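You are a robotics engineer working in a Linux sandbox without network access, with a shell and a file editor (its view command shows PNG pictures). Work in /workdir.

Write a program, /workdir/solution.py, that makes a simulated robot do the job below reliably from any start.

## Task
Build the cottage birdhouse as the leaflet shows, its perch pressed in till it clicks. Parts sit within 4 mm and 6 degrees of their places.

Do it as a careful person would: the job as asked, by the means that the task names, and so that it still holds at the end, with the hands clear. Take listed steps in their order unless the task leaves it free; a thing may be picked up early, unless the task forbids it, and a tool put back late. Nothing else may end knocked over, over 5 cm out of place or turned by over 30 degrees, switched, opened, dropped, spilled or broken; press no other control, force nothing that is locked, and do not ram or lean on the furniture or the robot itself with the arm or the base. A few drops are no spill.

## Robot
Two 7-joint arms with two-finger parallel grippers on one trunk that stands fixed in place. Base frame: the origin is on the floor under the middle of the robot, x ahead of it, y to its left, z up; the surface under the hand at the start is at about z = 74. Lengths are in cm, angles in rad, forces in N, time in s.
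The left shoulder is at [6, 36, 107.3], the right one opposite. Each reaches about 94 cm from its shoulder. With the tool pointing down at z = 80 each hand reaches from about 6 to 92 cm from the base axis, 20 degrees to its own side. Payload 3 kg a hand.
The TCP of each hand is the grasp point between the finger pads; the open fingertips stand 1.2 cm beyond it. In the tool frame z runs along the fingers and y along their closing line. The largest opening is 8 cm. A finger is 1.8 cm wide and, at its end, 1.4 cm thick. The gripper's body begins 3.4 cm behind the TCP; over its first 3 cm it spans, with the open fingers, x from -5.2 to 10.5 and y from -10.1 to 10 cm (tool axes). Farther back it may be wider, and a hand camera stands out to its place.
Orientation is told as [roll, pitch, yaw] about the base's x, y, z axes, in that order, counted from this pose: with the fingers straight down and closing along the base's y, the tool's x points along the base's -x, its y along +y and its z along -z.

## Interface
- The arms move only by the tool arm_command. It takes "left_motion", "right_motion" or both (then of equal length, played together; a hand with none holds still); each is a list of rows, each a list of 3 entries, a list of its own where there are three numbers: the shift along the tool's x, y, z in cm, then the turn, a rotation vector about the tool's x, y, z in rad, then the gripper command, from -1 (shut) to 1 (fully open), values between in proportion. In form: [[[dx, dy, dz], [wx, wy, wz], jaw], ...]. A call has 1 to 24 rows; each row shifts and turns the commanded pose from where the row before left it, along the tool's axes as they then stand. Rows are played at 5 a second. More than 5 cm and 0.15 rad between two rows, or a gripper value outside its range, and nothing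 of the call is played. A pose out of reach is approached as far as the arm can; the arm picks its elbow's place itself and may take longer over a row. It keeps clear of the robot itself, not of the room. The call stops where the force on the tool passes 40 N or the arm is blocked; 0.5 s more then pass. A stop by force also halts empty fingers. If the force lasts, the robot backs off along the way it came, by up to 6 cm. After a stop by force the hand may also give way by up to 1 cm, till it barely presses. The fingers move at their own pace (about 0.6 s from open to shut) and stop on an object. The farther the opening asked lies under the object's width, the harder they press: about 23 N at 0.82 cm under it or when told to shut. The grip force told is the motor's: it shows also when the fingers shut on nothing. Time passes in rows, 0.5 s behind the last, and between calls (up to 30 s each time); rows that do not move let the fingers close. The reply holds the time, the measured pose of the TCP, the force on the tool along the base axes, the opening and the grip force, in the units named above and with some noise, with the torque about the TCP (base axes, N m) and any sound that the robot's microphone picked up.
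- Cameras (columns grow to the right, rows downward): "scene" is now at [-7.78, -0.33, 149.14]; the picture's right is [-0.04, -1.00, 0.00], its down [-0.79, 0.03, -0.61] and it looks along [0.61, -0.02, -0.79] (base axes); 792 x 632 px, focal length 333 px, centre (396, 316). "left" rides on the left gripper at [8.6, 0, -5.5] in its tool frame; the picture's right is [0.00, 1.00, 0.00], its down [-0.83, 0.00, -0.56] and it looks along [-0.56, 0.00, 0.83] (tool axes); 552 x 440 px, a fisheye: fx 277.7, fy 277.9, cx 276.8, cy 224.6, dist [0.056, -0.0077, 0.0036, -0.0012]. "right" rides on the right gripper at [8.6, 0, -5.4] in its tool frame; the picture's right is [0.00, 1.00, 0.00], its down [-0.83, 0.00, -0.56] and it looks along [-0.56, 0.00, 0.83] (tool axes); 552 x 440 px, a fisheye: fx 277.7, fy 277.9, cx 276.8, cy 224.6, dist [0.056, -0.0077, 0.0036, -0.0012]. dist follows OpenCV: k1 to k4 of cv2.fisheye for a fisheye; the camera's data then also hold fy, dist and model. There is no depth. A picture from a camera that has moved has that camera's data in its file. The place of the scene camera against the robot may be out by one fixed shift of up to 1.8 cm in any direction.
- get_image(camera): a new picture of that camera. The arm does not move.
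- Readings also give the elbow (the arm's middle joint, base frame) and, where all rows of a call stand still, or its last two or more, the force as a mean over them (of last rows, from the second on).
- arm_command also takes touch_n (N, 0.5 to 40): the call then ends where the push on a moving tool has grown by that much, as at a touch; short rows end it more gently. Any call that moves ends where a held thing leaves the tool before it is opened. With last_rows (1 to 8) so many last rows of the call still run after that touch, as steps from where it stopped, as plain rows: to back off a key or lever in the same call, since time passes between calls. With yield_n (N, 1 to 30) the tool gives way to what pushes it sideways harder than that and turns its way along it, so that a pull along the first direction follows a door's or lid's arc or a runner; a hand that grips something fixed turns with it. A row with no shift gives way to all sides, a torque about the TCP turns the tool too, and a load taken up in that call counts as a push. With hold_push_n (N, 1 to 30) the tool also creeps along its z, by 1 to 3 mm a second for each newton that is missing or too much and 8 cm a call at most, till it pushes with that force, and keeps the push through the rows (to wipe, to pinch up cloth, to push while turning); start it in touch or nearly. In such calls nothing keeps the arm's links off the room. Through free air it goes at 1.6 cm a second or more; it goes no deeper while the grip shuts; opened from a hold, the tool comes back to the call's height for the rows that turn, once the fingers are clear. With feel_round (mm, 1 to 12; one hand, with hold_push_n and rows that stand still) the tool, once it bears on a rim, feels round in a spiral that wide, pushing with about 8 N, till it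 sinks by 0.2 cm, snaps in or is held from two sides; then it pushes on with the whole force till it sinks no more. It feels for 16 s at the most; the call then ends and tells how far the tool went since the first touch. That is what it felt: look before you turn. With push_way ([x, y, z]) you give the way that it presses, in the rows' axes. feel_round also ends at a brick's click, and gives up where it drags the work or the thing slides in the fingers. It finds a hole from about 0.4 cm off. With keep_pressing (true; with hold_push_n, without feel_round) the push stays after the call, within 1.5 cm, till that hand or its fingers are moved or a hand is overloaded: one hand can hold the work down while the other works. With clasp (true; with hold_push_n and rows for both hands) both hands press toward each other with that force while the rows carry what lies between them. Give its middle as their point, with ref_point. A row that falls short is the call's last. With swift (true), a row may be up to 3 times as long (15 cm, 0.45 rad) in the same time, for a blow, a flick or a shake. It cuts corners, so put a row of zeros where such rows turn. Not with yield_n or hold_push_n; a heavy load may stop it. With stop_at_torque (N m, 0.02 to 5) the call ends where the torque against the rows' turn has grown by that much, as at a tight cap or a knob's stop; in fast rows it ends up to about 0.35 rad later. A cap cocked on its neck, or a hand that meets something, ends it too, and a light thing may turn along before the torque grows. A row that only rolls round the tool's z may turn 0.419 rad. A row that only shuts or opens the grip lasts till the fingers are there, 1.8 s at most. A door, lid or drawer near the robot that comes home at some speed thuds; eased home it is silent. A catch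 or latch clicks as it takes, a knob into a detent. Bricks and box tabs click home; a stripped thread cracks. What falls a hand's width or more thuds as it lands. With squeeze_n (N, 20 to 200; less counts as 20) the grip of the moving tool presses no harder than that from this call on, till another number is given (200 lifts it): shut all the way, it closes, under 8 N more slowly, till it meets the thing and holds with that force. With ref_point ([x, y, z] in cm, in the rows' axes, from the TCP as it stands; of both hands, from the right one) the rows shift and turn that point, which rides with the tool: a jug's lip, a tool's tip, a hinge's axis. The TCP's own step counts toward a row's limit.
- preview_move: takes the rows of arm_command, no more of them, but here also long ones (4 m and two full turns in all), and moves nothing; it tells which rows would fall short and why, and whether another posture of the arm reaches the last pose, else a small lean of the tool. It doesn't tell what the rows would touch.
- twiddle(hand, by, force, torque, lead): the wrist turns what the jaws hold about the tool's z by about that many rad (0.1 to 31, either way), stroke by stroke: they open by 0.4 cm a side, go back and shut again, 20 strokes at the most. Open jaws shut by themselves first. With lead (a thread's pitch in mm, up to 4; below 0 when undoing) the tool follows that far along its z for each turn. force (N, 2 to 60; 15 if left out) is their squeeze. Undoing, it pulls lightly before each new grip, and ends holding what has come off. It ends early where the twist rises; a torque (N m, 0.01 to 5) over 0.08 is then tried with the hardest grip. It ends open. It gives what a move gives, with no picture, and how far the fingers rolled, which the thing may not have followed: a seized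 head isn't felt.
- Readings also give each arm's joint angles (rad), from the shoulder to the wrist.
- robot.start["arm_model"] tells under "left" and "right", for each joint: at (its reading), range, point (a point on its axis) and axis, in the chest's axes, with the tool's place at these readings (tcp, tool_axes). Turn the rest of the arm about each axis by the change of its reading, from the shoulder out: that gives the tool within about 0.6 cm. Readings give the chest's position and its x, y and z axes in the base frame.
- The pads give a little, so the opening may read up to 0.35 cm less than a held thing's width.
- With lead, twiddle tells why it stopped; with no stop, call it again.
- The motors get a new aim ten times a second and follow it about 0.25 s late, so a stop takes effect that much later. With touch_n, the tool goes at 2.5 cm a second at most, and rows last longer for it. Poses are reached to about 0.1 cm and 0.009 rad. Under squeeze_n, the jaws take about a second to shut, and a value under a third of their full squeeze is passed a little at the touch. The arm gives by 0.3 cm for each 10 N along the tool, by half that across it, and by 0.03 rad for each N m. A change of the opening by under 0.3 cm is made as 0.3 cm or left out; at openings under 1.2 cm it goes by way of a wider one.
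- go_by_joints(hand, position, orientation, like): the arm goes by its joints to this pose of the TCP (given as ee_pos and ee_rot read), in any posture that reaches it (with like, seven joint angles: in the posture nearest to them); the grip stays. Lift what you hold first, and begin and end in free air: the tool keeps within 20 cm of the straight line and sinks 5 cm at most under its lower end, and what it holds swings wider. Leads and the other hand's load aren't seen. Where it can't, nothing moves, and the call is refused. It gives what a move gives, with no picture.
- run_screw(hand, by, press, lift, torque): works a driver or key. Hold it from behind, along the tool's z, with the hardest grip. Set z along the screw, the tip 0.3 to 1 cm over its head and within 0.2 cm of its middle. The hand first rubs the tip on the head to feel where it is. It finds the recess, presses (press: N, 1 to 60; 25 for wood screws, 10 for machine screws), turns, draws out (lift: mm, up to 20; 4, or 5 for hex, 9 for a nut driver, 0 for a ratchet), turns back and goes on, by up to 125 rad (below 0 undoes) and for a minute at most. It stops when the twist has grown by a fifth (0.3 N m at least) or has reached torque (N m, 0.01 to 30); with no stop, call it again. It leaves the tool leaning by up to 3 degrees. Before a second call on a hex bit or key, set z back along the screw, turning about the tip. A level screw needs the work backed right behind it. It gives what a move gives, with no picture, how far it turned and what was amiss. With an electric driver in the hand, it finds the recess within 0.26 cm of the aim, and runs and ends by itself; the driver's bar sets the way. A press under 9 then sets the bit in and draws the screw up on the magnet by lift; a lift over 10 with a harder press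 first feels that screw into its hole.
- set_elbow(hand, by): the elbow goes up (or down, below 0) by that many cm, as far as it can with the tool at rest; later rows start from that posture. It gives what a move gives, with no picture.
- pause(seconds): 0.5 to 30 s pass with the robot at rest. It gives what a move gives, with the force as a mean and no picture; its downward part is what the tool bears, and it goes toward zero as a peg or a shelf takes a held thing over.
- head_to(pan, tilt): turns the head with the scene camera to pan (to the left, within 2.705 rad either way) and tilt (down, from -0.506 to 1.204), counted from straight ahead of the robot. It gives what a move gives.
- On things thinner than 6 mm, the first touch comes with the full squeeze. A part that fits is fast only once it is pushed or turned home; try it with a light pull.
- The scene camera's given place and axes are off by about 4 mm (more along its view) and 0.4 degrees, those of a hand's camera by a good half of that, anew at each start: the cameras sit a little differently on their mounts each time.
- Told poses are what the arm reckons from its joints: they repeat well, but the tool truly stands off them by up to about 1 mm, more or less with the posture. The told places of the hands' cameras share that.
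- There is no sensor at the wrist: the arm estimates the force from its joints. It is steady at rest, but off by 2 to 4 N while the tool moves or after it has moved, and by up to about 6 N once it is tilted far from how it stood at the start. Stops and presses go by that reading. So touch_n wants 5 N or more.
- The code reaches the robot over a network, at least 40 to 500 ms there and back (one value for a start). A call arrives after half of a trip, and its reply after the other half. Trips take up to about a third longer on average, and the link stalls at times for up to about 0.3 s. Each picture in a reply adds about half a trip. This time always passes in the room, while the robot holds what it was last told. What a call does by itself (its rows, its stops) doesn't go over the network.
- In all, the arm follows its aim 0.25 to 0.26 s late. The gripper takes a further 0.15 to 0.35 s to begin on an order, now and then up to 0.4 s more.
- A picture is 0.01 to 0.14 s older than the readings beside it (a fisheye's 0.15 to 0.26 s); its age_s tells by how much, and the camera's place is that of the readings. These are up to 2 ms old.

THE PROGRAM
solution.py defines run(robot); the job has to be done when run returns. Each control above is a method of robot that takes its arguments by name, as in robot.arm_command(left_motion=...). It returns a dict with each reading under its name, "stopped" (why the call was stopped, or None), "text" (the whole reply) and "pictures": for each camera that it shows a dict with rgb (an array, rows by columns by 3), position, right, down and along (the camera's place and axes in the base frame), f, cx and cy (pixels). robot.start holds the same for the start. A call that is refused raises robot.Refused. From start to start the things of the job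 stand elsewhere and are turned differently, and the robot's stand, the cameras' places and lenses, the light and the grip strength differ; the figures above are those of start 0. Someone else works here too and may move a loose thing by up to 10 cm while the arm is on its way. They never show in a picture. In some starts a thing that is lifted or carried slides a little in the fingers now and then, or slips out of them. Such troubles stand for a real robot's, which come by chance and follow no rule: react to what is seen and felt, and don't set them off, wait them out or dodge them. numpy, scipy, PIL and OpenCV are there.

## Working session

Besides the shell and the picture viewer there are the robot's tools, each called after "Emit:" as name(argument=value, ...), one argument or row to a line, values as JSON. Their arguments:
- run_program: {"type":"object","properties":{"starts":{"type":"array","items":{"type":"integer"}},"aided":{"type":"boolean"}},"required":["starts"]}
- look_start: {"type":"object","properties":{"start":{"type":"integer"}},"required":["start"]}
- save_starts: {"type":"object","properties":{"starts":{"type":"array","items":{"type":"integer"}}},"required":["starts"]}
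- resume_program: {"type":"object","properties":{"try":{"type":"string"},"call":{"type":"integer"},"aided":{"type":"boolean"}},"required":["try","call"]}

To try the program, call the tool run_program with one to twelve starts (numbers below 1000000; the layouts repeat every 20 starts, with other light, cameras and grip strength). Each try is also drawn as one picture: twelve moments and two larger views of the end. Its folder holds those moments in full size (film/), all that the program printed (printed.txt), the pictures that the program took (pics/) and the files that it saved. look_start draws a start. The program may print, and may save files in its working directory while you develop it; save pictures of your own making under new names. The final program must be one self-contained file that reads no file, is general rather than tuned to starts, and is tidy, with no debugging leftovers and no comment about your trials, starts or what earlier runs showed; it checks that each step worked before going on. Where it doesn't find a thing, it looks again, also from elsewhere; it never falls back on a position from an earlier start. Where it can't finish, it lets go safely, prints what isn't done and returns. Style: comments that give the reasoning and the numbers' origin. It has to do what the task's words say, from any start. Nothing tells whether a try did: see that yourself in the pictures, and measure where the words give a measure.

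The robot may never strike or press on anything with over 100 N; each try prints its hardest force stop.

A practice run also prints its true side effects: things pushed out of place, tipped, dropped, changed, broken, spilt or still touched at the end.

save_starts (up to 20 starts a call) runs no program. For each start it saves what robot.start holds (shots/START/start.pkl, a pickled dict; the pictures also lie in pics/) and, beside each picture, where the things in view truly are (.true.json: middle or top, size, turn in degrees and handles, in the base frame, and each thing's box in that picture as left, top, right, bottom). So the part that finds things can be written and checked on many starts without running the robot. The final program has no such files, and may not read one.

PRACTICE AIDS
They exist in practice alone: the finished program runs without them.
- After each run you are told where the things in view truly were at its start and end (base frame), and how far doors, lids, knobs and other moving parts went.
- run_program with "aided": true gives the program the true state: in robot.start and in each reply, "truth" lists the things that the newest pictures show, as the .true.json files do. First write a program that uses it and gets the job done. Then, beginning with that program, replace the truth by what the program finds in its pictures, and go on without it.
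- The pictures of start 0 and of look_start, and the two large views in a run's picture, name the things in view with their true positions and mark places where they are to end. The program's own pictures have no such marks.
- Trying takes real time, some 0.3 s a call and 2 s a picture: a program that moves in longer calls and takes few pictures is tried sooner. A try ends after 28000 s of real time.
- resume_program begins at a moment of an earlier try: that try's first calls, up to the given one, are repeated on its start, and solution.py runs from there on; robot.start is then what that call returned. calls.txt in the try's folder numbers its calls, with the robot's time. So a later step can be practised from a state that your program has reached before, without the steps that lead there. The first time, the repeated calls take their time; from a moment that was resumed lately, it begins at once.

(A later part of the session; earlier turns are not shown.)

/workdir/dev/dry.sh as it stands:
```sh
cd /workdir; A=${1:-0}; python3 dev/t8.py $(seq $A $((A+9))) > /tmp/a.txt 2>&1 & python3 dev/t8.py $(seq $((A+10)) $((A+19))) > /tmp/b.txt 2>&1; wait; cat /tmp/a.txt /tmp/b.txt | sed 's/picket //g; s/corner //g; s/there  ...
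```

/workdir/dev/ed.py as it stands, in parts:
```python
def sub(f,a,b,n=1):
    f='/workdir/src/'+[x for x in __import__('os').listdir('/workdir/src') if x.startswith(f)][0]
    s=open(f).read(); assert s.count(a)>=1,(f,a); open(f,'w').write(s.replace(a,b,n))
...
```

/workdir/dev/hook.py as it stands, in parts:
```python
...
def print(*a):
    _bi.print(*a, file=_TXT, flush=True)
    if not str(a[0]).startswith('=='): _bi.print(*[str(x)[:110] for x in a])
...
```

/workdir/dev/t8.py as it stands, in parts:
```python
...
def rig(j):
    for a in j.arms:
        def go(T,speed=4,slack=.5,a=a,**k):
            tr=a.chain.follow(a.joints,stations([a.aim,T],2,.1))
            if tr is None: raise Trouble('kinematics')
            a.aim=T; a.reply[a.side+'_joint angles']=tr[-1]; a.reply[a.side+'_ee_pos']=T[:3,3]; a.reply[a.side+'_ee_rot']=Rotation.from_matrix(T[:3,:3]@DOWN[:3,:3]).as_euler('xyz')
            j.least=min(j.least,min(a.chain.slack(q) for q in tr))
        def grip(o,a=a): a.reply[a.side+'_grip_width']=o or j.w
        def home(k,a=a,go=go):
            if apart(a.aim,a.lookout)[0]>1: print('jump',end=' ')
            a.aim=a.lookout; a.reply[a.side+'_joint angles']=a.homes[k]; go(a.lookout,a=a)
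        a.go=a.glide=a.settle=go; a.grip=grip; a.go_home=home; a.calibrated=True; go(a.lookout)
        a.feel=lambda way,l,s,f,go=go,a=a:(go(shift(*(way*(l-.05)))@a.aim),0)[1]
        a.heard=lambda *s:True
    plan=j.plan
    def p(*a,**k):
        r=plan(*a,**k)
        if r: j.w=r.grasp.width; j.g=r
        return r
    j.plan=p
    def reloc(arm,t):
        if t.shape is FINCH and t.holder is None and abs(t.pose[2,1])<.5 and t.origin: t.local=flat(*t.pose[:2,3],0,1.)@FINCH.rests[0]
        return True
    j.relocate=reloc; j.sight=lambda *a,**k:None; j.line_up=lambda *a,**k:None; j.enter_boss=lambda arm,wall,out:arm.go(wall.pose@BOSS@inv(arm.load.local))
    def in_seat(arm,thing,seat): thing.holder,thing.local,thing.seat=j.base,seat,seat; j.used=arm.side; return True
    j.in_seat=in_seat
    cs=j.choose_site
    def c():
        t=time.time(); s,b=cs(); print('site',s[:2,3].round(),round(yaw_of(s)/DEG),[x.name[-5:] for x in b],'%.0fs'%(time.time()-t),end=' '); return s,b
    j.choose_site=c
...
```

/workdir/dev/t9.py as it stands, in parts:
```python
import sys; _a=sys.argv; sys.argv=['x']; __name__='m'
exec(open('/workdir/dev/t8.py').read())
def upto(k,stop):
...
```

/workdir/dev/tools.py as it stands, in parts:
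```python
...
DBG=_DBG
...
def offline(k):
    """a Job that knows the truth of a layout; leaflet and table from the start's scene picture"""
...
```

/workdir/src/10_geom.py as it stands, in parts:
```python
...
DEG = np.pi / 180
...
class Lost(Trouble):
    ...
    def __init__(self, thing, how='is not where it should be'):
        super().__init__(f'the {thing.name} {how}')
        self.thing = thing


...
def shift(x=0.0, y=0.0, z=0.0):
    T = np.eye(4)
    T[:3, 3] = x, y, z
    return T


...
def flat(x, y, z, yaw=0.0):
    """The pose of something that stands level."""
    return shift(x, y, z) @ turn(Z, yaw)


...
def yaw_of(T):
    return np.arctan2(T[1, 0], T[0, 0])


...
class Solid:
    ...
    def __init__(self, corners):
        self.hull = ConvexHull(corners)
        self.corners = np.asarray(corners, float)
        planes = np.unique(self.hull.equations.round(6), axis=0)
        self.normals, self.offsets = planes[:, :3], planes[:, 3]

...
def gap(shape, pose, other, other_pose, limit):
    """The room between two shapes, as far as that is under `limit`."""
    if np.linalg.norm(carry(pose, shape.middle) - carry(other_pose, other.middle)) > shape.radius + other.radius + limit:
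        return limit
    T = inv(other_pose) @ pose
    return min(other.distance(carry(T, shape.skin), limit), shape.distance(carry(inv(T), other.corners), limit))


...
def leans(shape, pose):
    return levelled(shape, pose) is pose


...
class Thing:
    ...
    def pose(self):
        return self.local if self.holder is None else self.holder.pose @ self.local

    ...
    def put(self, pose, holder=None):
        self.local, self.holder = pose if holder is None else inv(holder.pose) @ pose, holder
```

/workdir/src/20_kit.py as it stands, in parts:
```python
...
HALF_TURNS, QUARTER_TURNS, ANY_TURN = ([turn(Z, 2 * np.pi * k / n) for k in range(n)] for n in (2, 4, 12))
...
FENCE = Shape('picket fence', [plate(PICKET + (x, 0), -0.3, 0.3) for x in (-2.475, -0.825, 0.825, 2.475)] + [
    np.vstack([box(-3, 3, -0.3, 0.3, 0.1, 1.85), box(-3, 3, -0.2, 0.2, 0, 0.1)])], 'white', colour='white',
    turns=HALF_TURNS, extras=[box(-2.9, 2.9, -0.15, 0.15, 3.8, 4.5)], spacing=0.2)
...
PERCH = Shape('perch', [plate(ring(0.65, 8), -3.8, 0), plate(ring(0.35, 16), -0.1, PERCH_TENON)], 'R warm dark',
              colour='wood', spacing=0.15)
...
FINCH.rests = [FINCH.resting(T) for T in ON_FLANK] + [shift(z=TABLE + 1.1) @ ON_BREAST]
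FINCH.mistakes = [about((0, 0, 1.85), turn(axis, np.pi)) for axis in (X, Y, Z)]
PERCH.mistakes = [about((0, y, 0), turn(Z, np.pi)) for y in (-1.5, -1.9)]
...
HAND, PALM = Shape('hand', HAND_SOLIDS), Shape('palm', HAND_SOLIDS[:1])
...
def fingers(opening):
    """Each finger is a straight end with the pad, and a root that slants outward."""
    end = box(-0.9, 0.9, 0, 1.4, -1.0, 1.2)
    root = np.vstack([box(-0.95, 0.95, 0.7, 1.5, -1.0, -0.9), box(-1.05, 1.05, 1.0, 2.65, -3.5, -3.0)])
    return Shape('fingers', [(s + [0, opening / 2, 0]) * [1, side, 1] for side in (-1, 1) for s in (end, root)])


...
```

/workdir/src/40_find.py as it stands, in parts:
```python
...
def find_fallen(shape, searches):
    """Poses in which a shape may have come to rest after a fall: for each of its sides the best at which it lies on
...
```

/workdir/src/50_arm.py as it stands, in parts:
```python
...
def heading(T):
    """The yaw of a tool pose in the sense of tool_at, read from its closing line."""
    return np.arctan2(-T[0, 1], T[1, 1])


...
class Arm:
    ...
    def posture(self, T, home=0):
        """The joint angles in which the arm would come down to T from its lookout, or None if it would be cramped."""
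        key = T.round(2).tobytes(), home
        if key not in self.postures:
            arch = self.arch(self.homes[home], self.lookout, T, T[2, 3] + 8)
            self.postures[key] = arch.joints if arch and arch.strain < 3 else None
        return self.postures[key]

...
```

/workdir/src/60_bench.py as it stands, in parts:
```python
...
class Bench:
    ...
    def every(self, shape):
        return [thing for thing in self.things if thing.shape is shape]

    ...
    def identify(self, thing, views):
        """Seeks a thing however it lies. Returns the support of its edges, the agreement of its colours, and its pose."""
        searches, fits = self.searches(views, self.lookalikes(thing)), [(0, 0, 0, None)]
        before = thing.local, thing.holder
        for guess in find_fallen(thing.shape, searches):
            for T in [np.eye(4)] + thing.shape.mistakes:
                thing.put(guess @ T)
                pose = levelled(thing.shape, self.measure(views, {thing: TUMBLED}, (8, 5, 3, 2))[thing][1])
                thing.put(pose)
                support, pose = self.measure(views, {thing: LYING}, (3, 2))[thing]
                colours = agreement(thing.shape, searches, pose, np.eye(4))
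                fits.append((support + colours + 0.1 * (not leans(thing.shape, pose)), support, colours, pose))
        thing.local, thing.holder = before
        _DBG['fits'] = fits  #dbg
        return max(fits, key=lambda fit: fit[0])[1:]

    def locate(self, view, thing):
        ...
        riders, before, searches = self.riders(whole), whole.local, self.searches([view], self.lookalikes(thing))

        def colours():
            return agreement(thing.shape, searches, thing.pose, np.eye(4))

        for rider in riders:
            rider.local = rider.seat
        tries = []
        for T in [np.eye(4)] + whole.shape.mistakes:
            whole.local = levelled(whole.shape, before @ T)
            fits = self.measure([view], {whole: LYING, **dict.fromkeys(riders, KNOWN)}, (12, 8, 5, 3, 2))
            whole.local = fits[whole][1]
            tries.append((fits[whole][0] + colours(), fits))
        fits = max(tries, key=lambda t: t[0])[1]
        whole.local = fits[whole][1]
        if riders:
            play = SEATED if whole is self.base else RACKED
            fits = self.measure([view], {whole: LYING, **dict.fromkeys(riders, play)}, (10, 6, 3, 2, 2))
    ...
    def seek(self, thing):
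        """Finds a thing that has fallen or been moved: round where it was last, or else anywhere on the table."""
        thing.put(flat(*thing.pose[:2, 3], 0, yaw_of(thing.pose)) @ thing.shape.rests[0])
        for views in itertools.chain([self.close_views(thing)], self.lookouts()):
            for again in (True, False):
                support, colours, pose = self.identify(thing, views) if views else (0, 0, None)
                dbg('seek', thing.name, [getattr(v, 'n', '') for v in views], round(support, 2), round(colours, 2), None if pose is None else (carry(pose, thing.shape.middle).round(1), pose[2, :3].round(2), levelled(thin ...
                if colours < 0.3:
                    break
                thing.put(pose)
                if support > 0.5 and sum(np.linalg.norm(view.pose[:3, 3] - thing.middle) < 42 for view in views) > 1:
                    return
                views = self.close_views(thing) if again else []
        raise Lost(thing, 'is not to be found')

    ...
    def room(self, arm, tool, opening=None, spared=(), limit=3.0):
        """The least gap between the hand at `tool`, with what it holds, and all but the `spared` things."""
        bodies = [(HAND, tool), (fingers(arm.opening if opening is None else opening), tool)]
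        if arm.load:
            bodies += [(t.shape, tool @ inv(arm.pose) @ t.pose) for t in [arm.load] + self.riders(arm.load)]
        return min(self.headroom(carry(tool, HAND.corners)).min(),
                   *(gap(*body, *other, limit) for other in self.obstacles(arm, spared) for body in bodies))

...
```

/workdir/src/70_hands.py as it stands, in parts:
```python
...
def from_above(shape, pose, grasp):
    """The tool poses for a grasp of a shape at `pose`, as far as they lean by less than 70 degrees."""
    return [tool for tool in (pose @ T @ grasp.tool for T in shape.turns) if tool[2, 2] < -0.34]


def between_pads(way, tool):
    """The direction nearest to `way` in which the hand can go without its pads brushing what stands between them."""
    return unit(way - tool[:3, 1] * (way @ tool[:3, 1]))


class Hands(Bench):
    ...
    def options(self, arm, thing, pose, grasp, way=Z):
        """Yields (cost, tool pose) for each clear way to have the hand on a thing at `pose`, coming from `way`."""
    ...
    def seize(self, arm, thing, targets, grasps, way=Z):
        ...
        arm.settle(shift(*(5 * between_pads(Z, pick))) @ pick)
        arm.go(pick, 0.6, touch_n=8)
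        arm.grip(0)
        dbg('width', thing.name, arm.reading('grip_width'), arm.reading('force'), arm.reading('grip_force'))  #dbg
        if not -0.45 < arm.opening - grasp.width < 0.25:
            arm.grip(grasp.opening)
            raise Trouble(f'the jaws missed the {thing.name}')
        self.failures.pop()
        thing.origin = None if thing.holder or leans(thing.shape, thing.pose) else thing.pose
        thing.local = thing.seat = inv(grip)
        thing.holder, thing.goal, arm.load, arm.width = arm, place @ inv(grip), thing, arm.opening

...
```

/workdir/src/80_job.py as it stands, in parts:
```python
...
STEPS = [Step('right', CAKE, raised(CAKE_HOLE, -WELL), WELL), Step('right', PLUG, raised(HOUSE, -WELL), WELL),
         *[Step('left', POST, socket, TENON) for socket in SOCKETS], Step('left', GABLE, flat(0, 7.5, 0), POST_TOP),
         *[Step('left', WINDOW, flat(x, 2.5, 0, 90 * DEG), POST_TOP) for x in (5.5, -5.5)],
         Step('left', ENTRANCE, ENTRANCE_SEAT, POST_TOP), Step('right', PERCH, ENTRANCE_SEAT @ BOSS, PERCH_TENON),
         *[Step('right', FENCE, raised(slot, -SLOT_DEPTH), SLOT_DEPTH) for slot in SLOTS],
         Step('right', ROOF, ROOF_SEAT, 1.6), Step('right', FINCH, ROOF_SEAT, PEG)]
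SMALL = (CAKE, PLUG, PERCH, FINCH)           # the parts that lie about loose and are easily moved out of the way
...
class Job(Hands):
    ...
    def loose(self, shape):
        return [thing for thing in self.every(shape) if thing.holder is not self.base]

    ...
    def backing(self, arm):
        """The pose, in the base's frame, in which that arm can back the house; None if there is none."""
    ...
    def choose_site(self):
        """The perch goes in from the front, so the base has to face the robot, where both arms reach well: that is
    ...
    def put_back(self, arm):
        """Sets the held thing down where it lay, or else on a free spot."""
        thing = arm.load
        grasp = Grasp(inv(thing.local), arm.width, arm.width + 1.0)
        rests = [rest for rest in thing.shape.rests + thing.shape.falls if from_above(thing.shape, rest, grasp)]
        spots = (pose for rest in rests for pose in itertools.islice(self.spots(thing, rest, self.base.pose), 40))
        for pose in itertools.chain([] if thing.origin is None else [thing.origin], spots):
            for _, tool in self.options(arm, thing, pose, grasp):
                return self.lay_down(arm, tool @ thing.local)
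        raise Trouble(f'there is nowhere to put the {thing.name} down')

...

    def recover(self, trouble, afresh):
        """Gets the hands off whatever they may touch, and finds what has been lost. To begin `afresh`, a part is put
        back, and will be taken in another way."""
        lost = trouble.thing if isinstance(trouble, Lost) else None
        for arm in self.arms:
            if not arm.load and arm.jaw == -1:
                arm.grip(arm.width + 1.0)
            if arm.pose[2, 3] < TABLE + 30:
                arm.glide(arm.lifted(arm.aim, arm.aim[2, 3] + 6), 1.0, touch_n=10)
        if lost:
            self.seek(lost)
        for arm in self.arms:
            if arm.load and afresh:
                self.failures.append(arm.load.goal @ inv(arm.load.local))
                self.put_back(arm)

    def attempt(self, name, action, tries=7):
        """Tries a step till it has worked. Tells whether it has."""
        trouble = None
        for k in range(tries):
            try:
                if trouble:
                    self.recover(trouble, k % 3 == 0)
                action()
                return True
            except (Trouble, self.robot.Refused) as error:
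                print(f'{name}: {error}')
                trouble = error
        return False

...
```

```bash
cd /workdir && cat src/40_find.py; sed -n 100,319p src/10_geom.py
```

```text
# -------------------------------------------------------------------------------------------------- finding things

# Each colour as ranges of log(red / green), log(blue / green) and log(green), all counted from the table's brown. That
# takes out the light's and the camera's cast. The ranges lie round what the parts show, with room for shade.
COLOURS = {'table': ((-0.16, 0.16), (-0.2, 0.2), (-1.0, 0.7)), 'green': ((-1.3, -0.65), (-0.45, 0.25), (-0.4, 3)),
           'blue': ((-1.4, -0.65), (0.42, 1.4), (-0.4, 3)), 'white': ((-0.66, -0.18), (0.06, 0.8), (0.2, 3)),
           'red': ((0.6, 2.0), (0.1, 1.3), (-2, 1)), 'yellow': ((-0.45, 0.25), (-2.5, -0.65), (-0.3, 3)),
           'seed': ((-0.5, -0.18), (-0.45, 0.17), (0.95, 3)), 'wood': ((-0.13, 0.25), (-0.65, -0.12), (0.2, 1.4)),
           'cork': ((-0.1, 0.33), (-0.85, -0.16), (-1.5, 1.3)),
           'rack': ((-0.08, 0.3), (-0.7, -0.17), (-0.7, 1.4)), 'peat': ((-0.32, -0.03), (0.09, 0.45), (-1.3, -0.15))}


def likeness(logs, colour):
    """For each pixel, from 0 to 1, how well it agrees with a colour."""
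    low, high = np.array(COLOURS[colour], np.float32).T
    return np.clip(0.5 + np.minimum(logs - low, high - logs) / np.float32([0.1, 0.12, 0.3]), 0, 1).min(axis=-1)


class Search:
    """Seeks things in one view by their colours and silhouettes."""

    def __init__(self, view, table=None):
        self.view, self.bounds, self.maps = view, table, {}
        light = cv2.GaussianBlur(view.light, (0, 0), 0.8) + 0.01
        logs = np.log(light / light[..., 1:2])[..., [0, 2, 1]]
        logs[..., 2] = np.log(light[..., 1])
        # The table's brown is the commonest one straight ahead; then its slow changes over the picture are followed.
        uv = view.project(np.mgrid[40:90, -50:50, TABLE:TABLE + 1].reshape(3, -1).T)
        ahead = logs[tuple(uv[view.shows(uv)].astype(int).T[::-1])]
        brown = ahead[(ahead[:, 0] > 0.3) & (ahead[:, 0] < 1.3) & (ahead[:, 1] < -0.3)]
        logs -= np.median(brown, axis=0) if len(brown) else 0
        self.bare = likeness(logs, 'table')
        self.logs = logs - cv2.blur(logs * self.bare[..., None], (61, 61)) / (cv2.blur(self.bare, (61, 61))[..., None] + 0.02)
        self.open = np.ones(logs.shape[:2], np.uint8)              # the pixels that nothing else accounts for
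        if table is not None:
            rim = carry(shift(*table.mean(axis=0), TABLE), np.column_stack([
                rectangle(*(np.array(TABLE_SIZE) + 3)), np.zeros(4)]))
            rim = np.vstack([along(a, b, 2.0) for a, b in zip(rim, np.roll(rim, -1, axis=0))])
            self.open = cv2.fillPoly(self.open * 0, [view.project(rim).astype(np.int32)], 1)
        self.field = self.open

    def reopen(self, known):
        """Leaves all to the search but what the hand and the known things, given as (shape, pose), hide."""
        self.open = self.field.copy()
        for shape, pose in self.view.screens + known:
            self.cover(shape, pose)

    def like(self, colour):
        if colour not in self.maps:
            self.maps[colour] = likeness(self.logs, colour)
        return self.maps[colour]

    def table(self):
        """The table's nearest right and farthest left corner: where a rectangle of its size is most like it."""
        grid = np.stack(np.meshgrid(np.arange(10, 125.0), np.arange(-90, 90.0), [TABLE], indexing='ij'), axis=-1)[:, :, 0]
        like = sample(self.bare, self.view.project(grid)) - 0.3
        fits = cv2.matchTemplate(like, np.ones(TABLE_SIZE, np.float32), cv2.TM_CCORR)
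        corner = grid[np.unravel_index(fits.argmax(), fits.shape)][:2]
        return np.array([corner, corner + TABLE_SIZE])

    def paint(self, image, outlines, value, origin=(0, 0)):
        for uv in outlines:
            cv2.fillConvexPoly(image, cv2.convexHull(np.int32(16 * (uv - origin))), value, cv2.LINE_8, 4)

    def cover(self, shape, pose):
        """Takes a known thing out of the search. Its edges are drawn piece by piece, as a fisheye bends them."""
        free = np.ones_like(self.open)
        for solid in shape.solids:
            points = solid.corners[solid.hull.simplices]
            points = np.concatenate([points, (points + np.roll(points, 1, axis=1)) / 2], axis=1)
            self.paint(free, self.view.project(carry(pose, points)), 0)
        self.open &= cv2.erode(free, np.ones((5, 5), np.uint8))

    def overlap(self, shape, pose):
        """From 0 to 1, how well each of the shape's colours fills its silhouette and keeps within it. A second colour
        lies on top of the first, so it counts as far as the shape is seen from above."""
        above = np.clip((unit(carry(inv(pose), self.view.pose[:3, 3]) - shape.middle)[2] - 0.1) / 0.3, 0, 1)
        patches = shape.patches if above else shape.patches[:1]
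        outlines = [[self.view.project(carry(pose, s)) for s in solids] for _, solids in patches]
        uv = np.vstack([uv for patch in outlines for uv in patch])
        band = int(np.clip(0.15 * np.ptp(uv, axis=0).max(), 3, 8))
        low = np.maximum(uv.min(axis=0) - band, 0).astype(int)
        high = np.minimum(uv.max(axis=0) + band + 1, self.open.shape[::-1]).astype(int)
        if (high - low < 2 * band).any():
            return 0.0
        window = np.s_[low[1]:high[1], low[0]:high[0]]
        labels, shares, weights = np.zeros_like(self.open[window]), [], np.array([1, above][:len(patches)])
        for k, patch in enumerate(outlines):
            self.paint(labels, patch, k + 1, low)
        for k, (colour, _) in enumerate(patches):
            inside, like = np.uint8(labels == k + 1), self.like(colour)[window] * self.open[window]
            near = cv2.dilate(inside, np.ones((2 * band + 1, 2 * band + 1), np.uint8))
            area = (inside * (0.4 + 0.6 * self.open[window])).sum()            # what is hidden counts a little against
            shares.append(2 * (like * inside).sum() / (area + (like * near).sum() + 1))
        return np.prod(np.power(shares, weights / weights.sum()))

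    def seeds(self, shape, rest):
        """Places to start from, under the thickest clusters of each of the shape's colours: (place, pose about it)."""
        size = 0.4 * shape.radius * self.view.focal[0] / (1.2 * (self.view.pose[2, 3] - TABLE))
        for colour, solids in shape.patches:
            middle = carry(rest, np.vstack(solids).mean(axis=0))
            dense = cv2.GaussianBlur(self.like(colour) * self.open, (0, 0), np.clip(size, 1.5, 20))
            rows, columns = np.nonzero((dense == cv2.dilate(dense, np.ones((7, 7)))) & (dense > 0.03))
            for k in np.argsort(-dense[rows, columns])[:4]:
                sight = self.view.sight(np.array([columns[k], rows[k]]))
                if sight[2] < -0.2:
                    point = self.view.pose[:3, 3] + sight * (middle[2] - self.view.pose[2, 3]) / sight[2]
                    yield point, shift(*-middle) @ rest

    def sharpen(self, shape, pose):
        """Fits the edges of a shape that lies on the table, and of what stands in it. Returns support and pose."""
        parts, middle = [(shape, np.eye(4))] + shape.stock, carry(pose, shape.middle)

        def moved(x):
            return about(middle, flat(x[0], x[1], 0, x[2])) @ pose

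        subjects = [(self.view, part, self.view.screens + [(other, pose @ U) for other, U in parts if U is not T])
                    for part, T in parts]
        x, support = align(subjects, lambda x: [inv(self.view.pose) @ moved(x) @ T for _, T in parts],
                           [0.5, 0.5, 0.1], (4, 3, 2))
        return support.mean(), moved(x)


def agreement(shape, searches, place, rest):
    """How well the shape's silhouettes agree with all the views, from 0 to 1."""
    if shape is LEAFLET and np.abs(wrap(yaw_of(place) - shape.yaws)).min() > 10 * DEG:
        return 0.0
    if searches[0].bounds is not None and not within(carry(place @ rest, shape.corners)[:, :2], searches[0].bounds, -3):
        return 0.0
    return np.sqrt(np.mean([search.overlap(shape, place @ rest) ** 2 for search in searches]))


def climb(shape, searches, place, rest, freedoms):
    """Moves `place` along and about some of its six axes to where the agreement peaks: (agreement, place, rest)."""
    best, axes = agreement(shape, searches, place, rest), np.diag([1.0] * 3 + [1 / shape.radius] * 3)[list(freedoms)]
    # The longest stride is about the pitch of a rack, where the agreement has false peaks.
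    for stride in np.array([0.45, 0.16, 0.08, 0.04, 0.45, 0.08, 0.04, 0.02]) * max(shape.radius, 4):
        for _ in range(6):
            better, moved = max(((agreement(shape, searches, place @ step(d), rest), place @ step(d))
                                 for d in stride * np.vstack([axes, -axes])), key=lambda m: m[0])
            if better <= best:
                break
            best, place = better, moved
    return best, place, rest


def candidates(shape, searches, rests, count):
    """Where the shape may lie in one of these ways, the likeliest first: (agreement, place, pose about that place)."""
    starts = []
    for point, rest in (seed for search in searches for rest in rests for seed in search.seeds(shape, rest)):
        tries = [flat(*point, yaw) for yaw in (shape.yaws if abs(rest[2, 2]) > 0.99 else np.arange(0, 360, 15) * DEG)]
        starts += sorted(((agreement(shape, searches, place, rest), place, rest) for place in tries),
                         key=lambda t: -t[0])[:3]
    return sorted((climb(shape, searches, place, rest, (0, 1, 5))
                   for best, place, rest in sorted(starts, key=lambda t: -t[0])[:count] if best), key=lambda t: -t[0])


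def find(shape, searches):
    """The pose in which the shape, lying as it was laid out, best matches all the views; None if it matches none well."""
    for _, place, rest in candidates(shape, searches, shape.rests, 10)[:1]:
        search = max(searches, key=lambda s: s.overlap(shape, place @ rest))
        overlap = search.overlap(shape, place @ rest)
        if overlap < 0.45 or shape is LEAFLET:
            return place @ rest if overlap >= 0.45 else None
        # Some silhouettes hardly change with a quarter or half turn, as the base's and the perch's. The edges decide.
        tries = [place @ T @ rest for T in QUARTER_TURNS if search.overlap(shape, place @ T @ rest) > 0.8 * overlap]
        return max((search.sharpen(shape, T) for T in tries), key=lambda t: t[0])[1]
    return None


def find_fallen(shape, searches):
    """Poses in which a shape may have come to rest after a fall: for each of its sides the best at which it lies on
    the table, the best on the base or a rack, and the one that it reaches from there if it is free to lean."""
    found = [best for rest in shape.rests + shape.falls for height in (0, BLOCK)
             for best in candidates(shape, searches, [raised(rest, height)], 3)[:1]]
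    found = sorted(found, key=lambda t: -t[0])[:5]
    found += [climb(shape, searches, place, rest, range(6)) for _, place, rest in found]
    return [place @ rest for best, place, rest in found if best > 0.75 * max(f[0] for f in found)]
    return (angle + period / 2) % period - period / 2


def apart(A, B):
    """Distance and angle between two poses."""
    return np.linalg.norm(A[:3, 3] - B[:3, 3]), np.linalg.norm(rotvec(inv(A) @ B))


def within(points, bounds, margin):
    return ((points > bounds[0] + margin) & (points < bounds[1] - margin)).all()


def about(point, T):
    """The turn T, made about a point."""
    return shift(*point) @ T @ shift(*-np.asarray(point, float))


def raised(T, height):
    return shift(z=height) @ T


def upright(T, like):
    """The pose with the place and the yaw of T, but tilted as `like` is."""
    U = turn(Z, yaw_of(T @ inv(like))) @ like
    U[:3, 3] = T[:3, 3]
    return U


DOWN = np.diag([-1.0, 1.0, -1.0, 1.0])       # the tool's axes with the fingers down and closing along y


def tool_at(point, yaw, lean=0.0):
    """A tool pose. The camera trails the heading `yaw`; with a positive `lean` the wrist leans toward that heading,
    which lifts the camera and makes it look more steeply down."""
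    return flat(*point, yaw) @ turn(Y, lean) @ DOWN


# --------------------------------------------------------------------------------------------------------- shapes

def box(x0, x1, y0, y1, z0, z1):
    return np.array(list(itertools.product((x0, x1), (y0, y1), (z0, z1))), float)


def ring(radius, n=32):
    a = (np.arange(n) + 0.5) * 2 * np.pi / n
    return radius * np.column_stack([np.cos(a), np.sin(a)])


def rectangle(w, h):
    return np.array([[-w, -h], [w, -h], [w, h], [-w, h]]) / 2


def prism(outline, z0, z1):
    return np.array([[x, y, z] for x, y in outline for z in (z0, z1)], float)


def plate(outline, y0, y1):
    """An outline in x and z, drawn out along y."""
    return prism(outline, y0, y1)[:, [0, 2, 1]]


def ellipsoid(middle, radii, lean=0.0):
    rings = [[*(p * np.cos(a)), np.sin(a)] for a in np.linspace(-1.4, 1.4, 9) for p in ring(1.0, 20)]
    return carry(shift(*middle) @ turn(Y, lean), np.array(rings) * radii)


def along(a, b, spacing):
    """Points spread over a segment, clear of its ends, where edges round off in a picture."""
    length = np.linalg.norm(b - a)
    n = max(int(round(length / spacing)), min(int(length / 0.11), 6), 1)       # short edges have to count, too
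    return a + (b - a) * ((np.arange(n) + 0.5) / n)[:, None]


class Solid:
    """A convex solid, given by its corners and kept as the planes that bound it."""

    def __init__(self, corners):
        self.hull = ConvexHull(corners)
        self.corners = np.asarray(corners, float)
        planes = np.unique(self.hull.equations.round(6), axis=0)
        self.normals, self.offsets = planes[:, :3], planes[:, 3]

    def distance(self, points):
        """Signed distance; off an edge or corner it is too small, which errs on the safe side."""
        return (points @ self.normals.T + self.offsets).max(axis=1)

    def hides(self, eye, points, grow):
        """Which of the sight lines from `eye` to the points pass through the solid, grown by `grow`?"""
        start = self.normals @ eye + self.offsets - grow
        rate = (points - eye) @ self.normals.T
        rate[np.abs(rate) < 1e-9] = 1e-9
        t = -start / rate
        enters = np.where(rate < 0, t, 0.0).max(axis=1)
        leaves = np.where(rate > 0, t, 1.0).min(axis=1)
        return np.maximum(enters, 0.0) < np.minimum(leaves, 1.0)

    def edges(self):
        """Each edge as its two ends and the normals of the faces that meet there."""
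        hull = self.hull
        for i, j in ((i, j) for i in range(len(hull.simplices)) for j in hull.neighbors[i] if i < j):
            n1, n2 = hull.equations[i, :3], hull.equations[j, :3]
            if n1 @ n2 < 0.9999:
                a, b = np.intersect1d(hull.simplices[i], hull.simplices[j])
                yield self.corners[a], self.corners[b], n1, n2


class Shape:
    """A kind of thing, made of convex solids, with points on its edges for fitting it to pictures.

    `tones` names, for all solids or for each, picture channels in which it is brighter than what lies round it.
    Each of the `marks` is a loop drawn on a face: (pose of that face, outline, channel, +1 if the inside is the
    brighter, else -1). `colour` is what it is sought by, `turns` leave it the same, `extras` are solids without edges.
    """

    def __init__(self, name, solids, tones=None, marks=(), colour=None, turns=(np.eye(4),), extras=(), spacing=0.25):
        self.name, self.turns = name, turns
        self.solids = [Solid(s) for s in (*solids, *extras)]
        self.corners = np.vstack([*solids, *extras])
        self.middle = (self.corners.min(axis=0) + self.corners.max(axis=0)) / 2
        self.radius = np.linalg.norm(self.corners - self.middle, axis=1).max()
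        self.patches = [(colour, solids)]    # its colours, the hindmost first
        self.rests = [self.resting(np.eye(4))]                     # how it lies on the table, but for place and yaw
        self.falls = []                      # and how else it may lie after a fall
        self.yaws = np.arange(0, 360 / len(turns), 15) * DEG
        self.grasps, self.handles, self.stock = [], [], []
        self.mistakes = []                   # turns that leave it so much the same that they pass from afar
        rows, channels = [], []
        for solid, tone in zip(self.solids, [tones] * len(solids) if isinstance(tones, str) else tones or ()):
            for a, b, n1, n2 in solid.edges():
                points = along(a, b, spacing)
                for other in self.solids:
                    if other is not solid:   # where two solids join there is no edge to see
                        for nudge in (n1 - n2, n2 - n1):
                            points = points[other.distance(points + 0.02 * nudge) > 0]
                rows += [[*p, *(b - a), *n1, *n2, 0] for p in points]
                channels += [tone] * len(points)
        for face, outline, channel, sign in marks:
            loop = carry(face, np.column_stack([outline, np.zeros(len(outline))]))
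            for a, b in zip(loop, np.roll(loop, -1, axis=0)):
                points = along(a, b, spacing)
                rows += [[*p, *(b - a), *face[:3, 2], *np.cross(b - a, face[:3, 2]), sign] for p in points]
                channels += [channel] * len(points)
        rows = np.array(rows).reshape(-1, 13)
        self.points, self.face1, self.mark = rows[:, 0:3], rows[:, 6:9], rows[:, 12]
        self.tangent, self.face2 = unit(rows[:, 3:6]), unit(rows[:, 9:12])
        self.tones = np.array(channels)

    def resting(self, T):
        return raised(T, TABLE - carry(T, self.corners)[:, 2].min())

    def skin(self):
        """Points all over the surface, for asking how near it comes to something else."""
        spacing, points = np.clip(self.radius / 12, 0.5, 1.2), []
        for solid in self.solids:
            for a, b, c in solid.corners[solid.hull.simplices]:
                n = int(np.ceil(max(np.linalg.norm(e) for e in (b - a, c - a, c - b)) / spacing))
                points += [a + (b - a) * i / n + (c - a) * j / n for i in range(n + 1) for j in range(n + 1 - i)]
        points = np.array(points)
        return np.vstack([points[np.unique(np.round(points / (0.8 * spacing)), axis=0, return_index=True)[1]],
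                          self.corners])

    def distance(self, points, limit):
        """The least distance of the points from the shape, as far as that is under `limit`."""
        low, high = self.corners.min(axis=0) - limit, self.corners.max(axis=0) + limit
        points = points[((points > low) & (points < high)).all(axis=1)]
        return min([limit] + [s.distance(points).min() for s in self.solids if len(points)])

    def hides(self, eye, points, grow):
        return np.any([s.hides(eye, points, grow) for s in self.solids], axis=0)


def gap(shape, pose, other, other_pose, limit):
    """The room between two shapes, as far as that is under `limit`."""
    if np.linalg.norm(carry(pose, shape.middle) - carry(other_pose, other.middle)) > shape.radius + other.radius + limit:
        return limit
    T = inv(other_pose) @ pose
    return min(other.distance(carry(T, shape.skin), limit), shape.distance(carry(inv(T), other.corners), limit))


def levelled(shape, pose):
    """The nearest pose in which the shape lies on the table, the base or a rack. If that is 5 mm off or more, it leans
    on something, and the pose is left as it is."""
    poses = [flat(*pose[:2, 3], height, yaw_of(pose @ inv(rest @ T))) @ rest @ T
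             for rest in shape.rests + shape.falls for T in shape.turns for height in (0, BLOCK)]
    errors = [np.abs(carry(T - pose, shape.corners)).max() for T in poses]
    return poses[np.argmin(errors)] if min(errors) < 0.5 else pose


def leans(shape, pose):
    return levelled(shape, pose) is pose


# A way to hold a thing: the tool's pose in its frame, its width there, the opening to come with, how much worse it is.
Grasp = collections.namedtuple('Grasp', 'tool width opening cost', defaults=(0,))


class Thing:
    """Something in the room. Its pose is kept in the frame of its holder: the base, an arm, or the room (None)."""

    def __init__(self, shape, local, holder=None):
        self.shape, self.name, self.local, self.holder = shape, shape.name, local, holder
        self.seat = local                    # where it belongs in its holder
        self.origin = self.goal = None       # once it is picked up: where it lay level, if it did, and its pose to be

    @property
    def pose(self):
        return self.local if self.holder is None else self.holder.pose @ self.local

    @property
    def middle(self):
        return carry(self.pose, self.shape.middle)

    @property
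    def carrier(self):
        """What holds its holder."""
        return getattr(self.holder, 'holder', None)

    def put(self, pose, holder=None):
        self.local, self.holder = pose if holder is None else inv(holder.pose) @ pose, holder
```

```bash
cd /workdir && sed -n 1,60p src/10_geom.py && cat dev/ed.py && cat dev/e_slip.py
```

```text
"""Builds the cottage birdhouse in the order of its leaflet.

Every joint of the kit has about 0.5 mm of play a side, less than the arms and their cameras are good for as they
come. So each part is found by fitting a model of its edges to the hand cameras' pictures, is measured again in the
fingers together with its seat, and is then tried gently until it goes in.

Lengths are in cm, angles in rad, forces in N. Poses are 4 x 4 matrices in the robot's base frame.
"""
import collections
import functools
import itertools

import cv2
import numpy as np
from scipy.spatial import ConvexHull
from scipy.spatial.distance import cdist
from scipy.spatial.transform import Rotation

_DBG = {}  #dbg
def dbg(*a): print('   .', *a)  #dbg
DEG = np.pi / 180
X, Y, Z = np.eye(3)
TABLE = 74.0                                 # height of the table's top, as the robot's description gives it
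BLOCK = 2.2                                  # thickness of the base and of the racks


class Trouble(Exception):
    """A step did not work out; the message says how."""


class Lost(Trouble):
    """A thing is not where it was thought to be."""

    def __init__(self, thing, how='is not where it should be'):
        super().__init__(f'the {thing.name} {how}')
        self.thing = thing


class OutOfReach(Trouble):
    """There is no way to take a thing as it lies."""


# ---------------------------------------------------------------------------------------------------------- poses

def shift(x=0.0, y=0.0, z=0.0):
    T = np.eye(4)
    T[:3, 3] = x, y, z
    return T


def turn(axis, angle=1.0):
    T = np.eye(4)
    T[:3, :3] = cv2.Rodrigues(np.asarray(axis, float) * angle)[0]
    return T


def step(d):
    """The pose for six numbers: a shift and a rotation vector."""
    T = turn(d[3:6])
    T[:3, 3] = d[:3]
def sub(f,a,b,n=1):
    f='/workdir/src/'+[x for x in __import__('os').listdir('/workdir/src') if x.startswith(f)][0]
    s=open(f).read(); assert s.count(a)>=1,(f,a); open(f,'w').write(s.replace(a,b,n))
def cut(f,a,z,b):
    """replace from the start of a up to (not including) z"""
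    f='/workdir/src/'+[x for x in __import__('os').listdir('/workdir/src') if x.startswith(f)][0]
    s=open(f).read(); i=s.index(a); j=len(s) if z is None else s.index(z,i); open(f,'w').write(s[:i]+b+s[j:])
def _steps(self):
    rng = np.random.default_rng(int(abs(self.right.pose[0, 3]) * 100))
    def truth_of(v, name, near):
        L = [t for t in (v.truth or []) if name.split()[-1 if 'wall' not in name else 0] in t['name']]
        return min(L, key=lambda t: np.linalg.norm(np.array(t['centre']) - near), default=None)
    def shoot(arm, thing, tag):
        arm.load = None; arm.grip(8)
        p = thing.middle.copy(); self.things.remove(thing); p[2] = TABLE + 2
        arm.glide(arm.lifted(arm.aim, max(108, arm.aim[2, 3])), 3.0)
        v = arm.look(); t = truth_of(v, thing.name, p)
        dbg('fell', tag, thing.name, 'from', thing.middle.round(1), t and (t['centre'], t['yaw'], t['tilt']))
        if t: p = np.array(t['centre'])
        for yaw, lean, d in ((0, 25, 30), (50, 0, 28), (-50, 0, 28)):
            T = arm.eye_on(p, d, yaw * DEG, lean * DEG)
            if arm.posture(T) is not None and self.room(arm, T) > 2.5:
                try: self.travel(arm, T); dbg('shot', arm.look().n, thing.name)
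                except Trouble as e: dbg('noshot', e)
        self.park(arm)
    def test(shape, cycles):
        def f():
            for a in self.arms: self.park(a)
            choices = [(self.plan(a, t, [t.pose], shape.grasps), a, t) for a in self.arms for t in self.every(shape)]
            choices = [c for c in choices if c[0]]
            if not choices: return
            _, arm, thing = min(choices, key=lambda c: c[0].cost + 3 * (c[1].sign * c[2].middle[1] < 0))
            k = -1; t0 = None
            try:
                self.seize(arm, thing, [thing.pose], shape.grasps); t0 = arm.reply['clock']
                arm.go(raised(arm.aim, 2.5), 0.6)
                A = arm.lifted(arm.aim, max(arm.aim[2, 3] + 8, 96 + (arm.aim[2, 3] - thing.pose[2, 3]) * (shape is not ROOF))); arm.go(A)
                B = shift(*(np.array([52, 12 * arm.sign, A[2, 3]]) - A[:3, 3])) @ about(A[:3, 3], turn(Z, -np.sign(heading(A)) * 1.0)) @ A
                for k in range(cycles):
                    arm.go(B, slack=3); arm.go(A, slack=3)
                    v = arm.look(); t = truth_of(v, thing.name, thing.middle)
                    dbg('cycle', thing.name, k, arm.reading('grip_width'), t and carry(inv(v.tool), t['centre']).round(2))
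                arm.go(blend(A, B, rng.uniform(0.1, 1)), slack=3)
                shoot(arm, thing, 'let go')
            except Dropped:
                print('DROP', thing.name, 'cycle', k, 't', round(arm.reply['clock'] - t0, 1))
                shoot(arm, thing, 'slip')
            except Trouble as e:
                dbg('trouble', e)
                if arm.load: shoot(arm, thing, 'let go')
        return shape.name, f
    return [('survey', self.survey), test(FENCE, 6), test(POST, 4), test(GABLE, 4), test(PLUG, 4), test(ENTRANCE, 1), test(WINDOW, 1), test(CAKE, 1), test(FENCE, 1)]
Job.steps = _steps
```

```bash
cd /workdir && cat > /tmp/e.py <<'EOF'
exec(open('/workdir/dev/ed.py').read())
sub('10',"""        super().__init__(f'the {thing.name} {how}')
        self.thing = thing
""","""        super().__init__(f'the {thing.name} {how}')
        thing.lost = True
""")
sub('10',"""    \"\"\"A thing is not where it was thought to be.\"\"\"""","""    \"\"\"A thing is not where it was thought to be. It counts as lost till it has been found again.\"\"\"""")
sub('10',"""        self.origin = self.goal = None       # once it is picked up: where it lay level, if it did, and its pose to be
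""","""        self.origin = self.goal = None       # once it is picked up: the pose that it had, and the one it is to have
        self.lost = False
""")
sub('70',"""        thing.origin = None if thing.holder or leans(thing.shape, thing.pose) else thing.pose
""","""        thing.origin = thing.pose
""")
sub('80',"[] if thing.origin is None else [thing.origin]","[] if leans(thing.shape, thing.origin) else [thing.origin]")
sub('60',"""        for guess in find_fallen(thing.shape, searches):
""","""        # It may as well have dropped back to where it came from, or to where it was going.
        for guess in find_fallen(thing.shape, searches) + [T for T in (thing.origin, thing.goal) if T is not None]:
""")
sub('60',"""        for T in [np.eye(4)] + whole.shape.mistakes:
            whole.local""","""        for T in [np.eye(4)] + whole.shape.mistakes * (whole is not self.base):   # from close by, little of that is seen
            whole.local""")
sub('20',"FINCH.mistakes =","BASE.mistakes = QUARTER_TURNS[1:]\nFINCH.mistakes =")
sub('60',"""        thing.put(flat(*thing.pose[:2, 3], 0, yaw_of(thing.pose)) @ thing.shape.rests[0])
""","""        thing.put(flat(*thing.pose[:2, 3], 0, yaw_of(thing.pose)) @ thing.shape.rests[0])
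        thing.lost = True
""")
sub('60',"""< 42 for view in views) > 1:
                    return
""","""< 42 for view in views) > 1:
                    thing.lost = False
                    return
""")
sub('80',"""    def recover(self, trouble, afresh):""","""    def recover(self, afresh):""")
sub('80',"""        lost = trouble.thing if isinstance(trouble, Lost) else None
""","")
sub('80',"""        if lost:
            self.seek(lost)
""","""        for thing in self.things:
            if thing.lost:
                self.seek(thing)
""")
sub('80',"""        trouble = None
        for k in range(tries):
            try:
                if trouble:
                    self.recover(trouble, k % 3 == 0)
""","""        for k in range(tries):
            try:
                if k:
                    self.recover(k % 3 == 0)
""")
sub('80',"""                print(f'{name}: {error}')
                trouble = error
""","""                print(f'{name}: {error}')
""")
EOF
python3 /tmp/e.py && python3 - <<'EOF'
s=open('/workdir/dev/t8.py').read()
s=s.replace("        a.heard=lambda *s:True\n","        a.feel_round=lambda *s,a=a:setattr(a,'clicks',a.clicks+1)\n")
s=s.replace("and t.origin: t.local","and t.origin is not None: t.local")
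s=s.replace("def in_seat(arm,thing,seat)","def in_seat(arm,thing,seat)").replace("j.in_seat=in_seat","j.check_seat=in_seat")
open('/workdir/dev/t8.py','w').write(s)
EOF
time bash dev/dry.sh
```

```text
Still running in the background as job /tmp/bash_jobs.1000/283ee92ba639 (pid 7649).
```

```bash
cat /tmp/a.txt /tmp/b.txt | cut -c1-250; ps aux | grep t8 | head
```

```text
10: base: there is no room for the house;base: there is no room for the house;base: there is no room for the house;base: there is no rFAIL base ('perch', False)
agent     7777  0.0  0.0   4320  2652 ?        S    03:57   0:00 grep t8
```

```bash
cd /workdir && pkill -f t8.py; cat > /tmp/d.py <<'EOF'
exec(open('/workdir/dev/t8.py').read().split("if __name__")[0])
j=offline(3); j.least=9; rig(j)
j.base.local=flat(53,-3,76.2,-90*DEG)
j.things=[t for t in j.things if t.shape not in SMALL or t.shape is PERCH]
for task in STEPS[2:8]:
    t=j.loose(task.shape)[0]; t.local,t.holder=task.seat,j.base
task=STEPS[8]; p=j.every(PERCH)[0]
print(j.backing(j.left) is not None, j.backing(j.right) is not None)
targets,way=j.targets(task); g=PERCH.grasps[0]
print(from_above(PERCH,targets[0],g))
tool=targets[0]@g.tool
print(between_pads(way,tool),way,[j.room(j.right,shift(*(k*between_pads(way,tool)))@tool,g.opening,[p,j.base],1.5) for k in (0,2.5,7)], j.right.posture(tool))
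print([(o.name,round(gap(HAND,tool,o.shape,o.pose,3),2),round(gap(fingers(2.8),tool,o.shape,o.pose,3),2)) for o in j.things])
print(list(j.options(j.right,p,targets[0],g,way)))
EOF
python3 /tmp/d.py
```

```text
True True
[array([[-0.   ,  1.   , -0.   , 55.5  ],
       [ 0.707,  0.   ,  0.707,  0.1  ],
       [ 0.707,  0.   , -0.707, 77.2  ],
       [ 0.   ,  0.   ,  0.   ,  1.   ]])]
[0. 0. 1.] [0. 0. 1.] [np.float64(-0.9296289999999998), np.float64(-0.8762409946764063), np.float64(-0.2591551339003885)] [0.242 0.7   0.325 2.    1.42  0.488 0.722]
[('base', np.float64(0.72), np.float64(-0.48)), ('roof', 3, 3), ('rack of the walls', 3, 3), ('window wall', np.float64(-0.48), 3), ('window wall', 3, 3), ('entrance wall', 3, 3), ('gable wall', np.float64(-0.22), np.float64(0.65)), ('rack of the posts', 3, 3), ('corner post', np.float64(-0.93), 3), ('corner post', np.float64(2.36), np.float64(1.1)), ('corner post', np.float64(-0.93), 3), ('corner post', np.float64(2.36), np.float64(1.1)), ('rack of the fences', 3, 3), ('picket fence', 3, 3), ('picket fence', 3, 3), ('perch', 3, 3), ('leaflet', 3, 3)]
[]
```

```bash
cd /workdir && sed -i 's/STEPS\[2:8\]/STEPS[2:10]/; s/task=STEPS\[8\]/task=STEPS[10]/' /tmp/d.py && python3 /tmp/d.py
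```

```text
True True
[array([[ 0.707,  0.   ,  0.707, 46.9  ],
       [ 0.   , -1.   ,  0.   , -3.   ],
       [ 0.707,  0.   , -0.707, 83.2  ],
       [ 0.   ,  0.   ,  0.   ,  1.   ]])]
[-1. -0.  0.] [-1. -0. -0.] [np.float64(0.7041630560342622), 1.5, 1.5] [ 0.394  0.359  0.339  2.374 -1.954  0.624 -0.645]
[('base', 3, 3), ('roof', 3, 3), ('rack of the walls', 3, 3), ('window wall', 3, np.float64(2.77)), ('window wall', 3, np.float64(2.77)), ('entrance wall', np.float64(0.92), np.float64(0.7)), ('gable wall', 3, 3), ('rack of the posts', 3, 3), ('corner post', 3, 3), ('corner post', 3, 3), ('corner post', np.float64(2.94), np.float64(1.6)), ('corner post', np.float64(2.94), np.float64(1.6)), ('rack of the fences', 3, 3), ('picket fence', 3, 3), ('picket fence', 3, 3), ('perch', 3, 3), ('leaflet', 3, 3)]
[(np.float64(3.5876693680176754), array([[ 0.707,  0.   ,  0.707, 46.9  ],
       [ 0.   , -1.   ,  0.   , -3.   ],
       [ 0.707,  0.   , -0.707, 83.2  ],
       [ 0.   ,  0.   ,  0.   ,  1.   ]]))]
```

```bash
cd /workdir && cat > /tmp/d.py <<'EOF'
exec(open('/workdir/dev/t8.py').read().split("if __name__")[0])
j=offline(int(sys.argv[1])); j.least=9; rig(j)
r=j.rehearse; n=[0]
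def rr(site,under):
    DBG['why']=None; t=time.time(); o=r(site,under); print(site[:2,3],round(yaw_of(site)/DEG),[t.name for t in under],DBG['why'],round(time.time()-t,1)); n[0]+=1
    if n[0]>5: sys.exit()
    return o
j.rehearse=rr; j.choose_site()
EOF
python3 /tmp/d.py 10; python3 /tmp/d.py 0
```

```text
[53. -1.] -90 [] ('picket fence', False) 0.4
[51. -1.] -90 [] ('picket fence', False) 0.3
[55. -1.] -90 [] ('picket fence', False) 0.3
[53. -3.] -90 [] ('picket fence', False) 0.3
[53.  1.] -90 [] ('picket fence', False) 0.3
[51. -3.] -90 [] ('picket fence', False) 0.3
[53. -1.] -90 ['finch'] ('picket fence', False) 0.6
[51. -1.] -90 ['finch'] ('picket fence', False) 0.3
[55. -1.] -90 ['finch'] ('picket fence', False) 0.3
[53. -3.] -90 ['finch', 'perch'] ('picket fence', False) 0.2
[53.  1.] -90 ['finch'] ('picket fence', False) 0.3
[51. -3.] -90 ['finch', 'perch'] ('picket fence', False) 0.3
```

```bash
cd /workdir && grep -n "FENCE.grasps = " -A1 /tmp/src_bak3/20_kit.py; grep -n "def options" -A22 /tmp/src_bak3/70_hands.py; cat > /tmp/d.py <<'EOF'
exec(open('/workdir/dev/t8.py').read().split("if __name__")[0])
j=offline(3); j.least=9; rig(j)
j.base.local=flat(53,-3,76.2,-90*DEG)
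for task in STEPS[:11]:
    t=j.loose(task.shape)[0]; t.local,t.holder=task.seat,j.base
for task in STEPS[11:13]:
  p=j.every(FENCE)[0]
  targets,way=j.targets(task)
  for g in FENCE.grasps:
    for tool in from_above(FENCE,targets[0],g):
        print(round(heading(tool)/DEG),[(o.name,round(float(gap(HAND,tool,o.shape,o.pose,3)),2),round(float(gap(fingers(7.2),tool,o.shape,o.pose,3)),2)) for o in j.things if min(gap(HAND,tool,o.shape,o.pose,3),gap(fingers(7.2),tool,o.shape,o.pose,3))<1.5])
EOF
python3 /tmp/d.py
```

```text
76:FENCE.grasps = [Grasp(tool_at((0, 0, 5.0), 90 * DEG, -lean * DEG), 6.0, 7.2, cost=abs(lean - 20) / 5)
77-                for lean in (20, 28)]
23:    def options(self, arm, thing, pose, grasp, way=Z):
24-        """Yields (cost, tool pose) for each clear way to have the hand on a thing at `pose`, coming from `way`."""
25-        spared = (thing, thing.holder, self.base)
26-        for tool in sorted(from_above(thing.shape, pose, grasp), key=lambda T: abs(heading(T))):
27-            room = min(self.room(arm, shift(*(k * way)) @ tool, grasp.opening, spared, 1.5) for k in (0, 2.5, 7))
28-            costs = []
29-            for home in range(len(arm.homes)) if room > 0.25 else ():
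30-                q = arm.posture(tool, home)
31-                if q is not None and self.arm_room(arm, q) > 1:
32-                    costs.append(np.sum((q - arm.homes[home]) ** 2) / 4 + (home > 0) + arm.chain.strain(q))
33-                    if arm.chain.strain(q) < 1:
34-                        break
35-            if costs:
36-                failures = sum(np.less(apart(tool, T), (2.0, 0.3)).all() for T in self.failures)
37-                yield min(costs) + 3 * (1.5 - room + failures), tool
38-
39-    def plan(self, arm, thing, targets, grasps, way=Z):
40-        """The best way to bring a thing to one of the targets, or None."""
41-        pairs, plans = [], []
42-        for grasp in grasps:
43-            picks = list(itertools.islice(self.options(arm, thing, thing.pose, grasp), 5))
44-            places = [option for target in targets if picks
45-                      for option in itertools.islice(self.options(arm, thing, target, grasp, way), 5)]
0 [('corner post', 1.46, 3.0), ('seed cake', 3.0, 0.23), ('perch', 0.57, 0.48)]
180 [('window wall', -0.38, 3.0), ('window wall', 1.26, 3.0), ('entrance wall', -1.02, 2.01), ('corner post', 1.49, 3.0), ('corner post', -1.13, 2.9), ('corner post', 0.3, 3.0), ('seed cake', 3.0, 0.24), ('perch', -0.21, -0.54)]
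0 [('seed cake', 3.0, 0.17), ('perch', 0.86, 0.71)]
180 [('window wall', -1.12, 3.0), ('window wall', 1.1, 3.0), ('entrance wall', -0.82, 1.53), ('corner post', 1.21, 3.0), ('corner post', -2.33, 2.85), ('corner post', 0.3, 3.0), ('seed cake', 3.0, 0.21), ('perch', -0.21, -0.53)]
0 [('corner post', 1.46, 3.0), ('seed cake', 3.0, 0.23), ('perch', 0.57, 0.48)]
180 [('window wall', 1.26, 3.0), ('window wall', -0.38, 3.0), ('entrance wall', -1.02, 2.01), ('corner post', 1.49, 3.0), ('corner post', 0.3, 3.0), ('corner post', -1.13, 2.9), ('seed cake', 3.0, 0.24), ('perch', -0.21, -0.54)]
0 [('seed cake', 3.0, 0.17), ('perch', 0.86, 0.71)]
180 [('window wall', 1.1, 3.0), ('window wall', -1.12, 3.0), ('entrance wall', -0.82, 1.53), ('corner post', 1.21, 3.0), ('corner post', 0.3, 3.0), ('corner post', -2.33, 2.85), ('seed cake', 3.0, 0.21), ('perch', -0.21, -0.53)]
```

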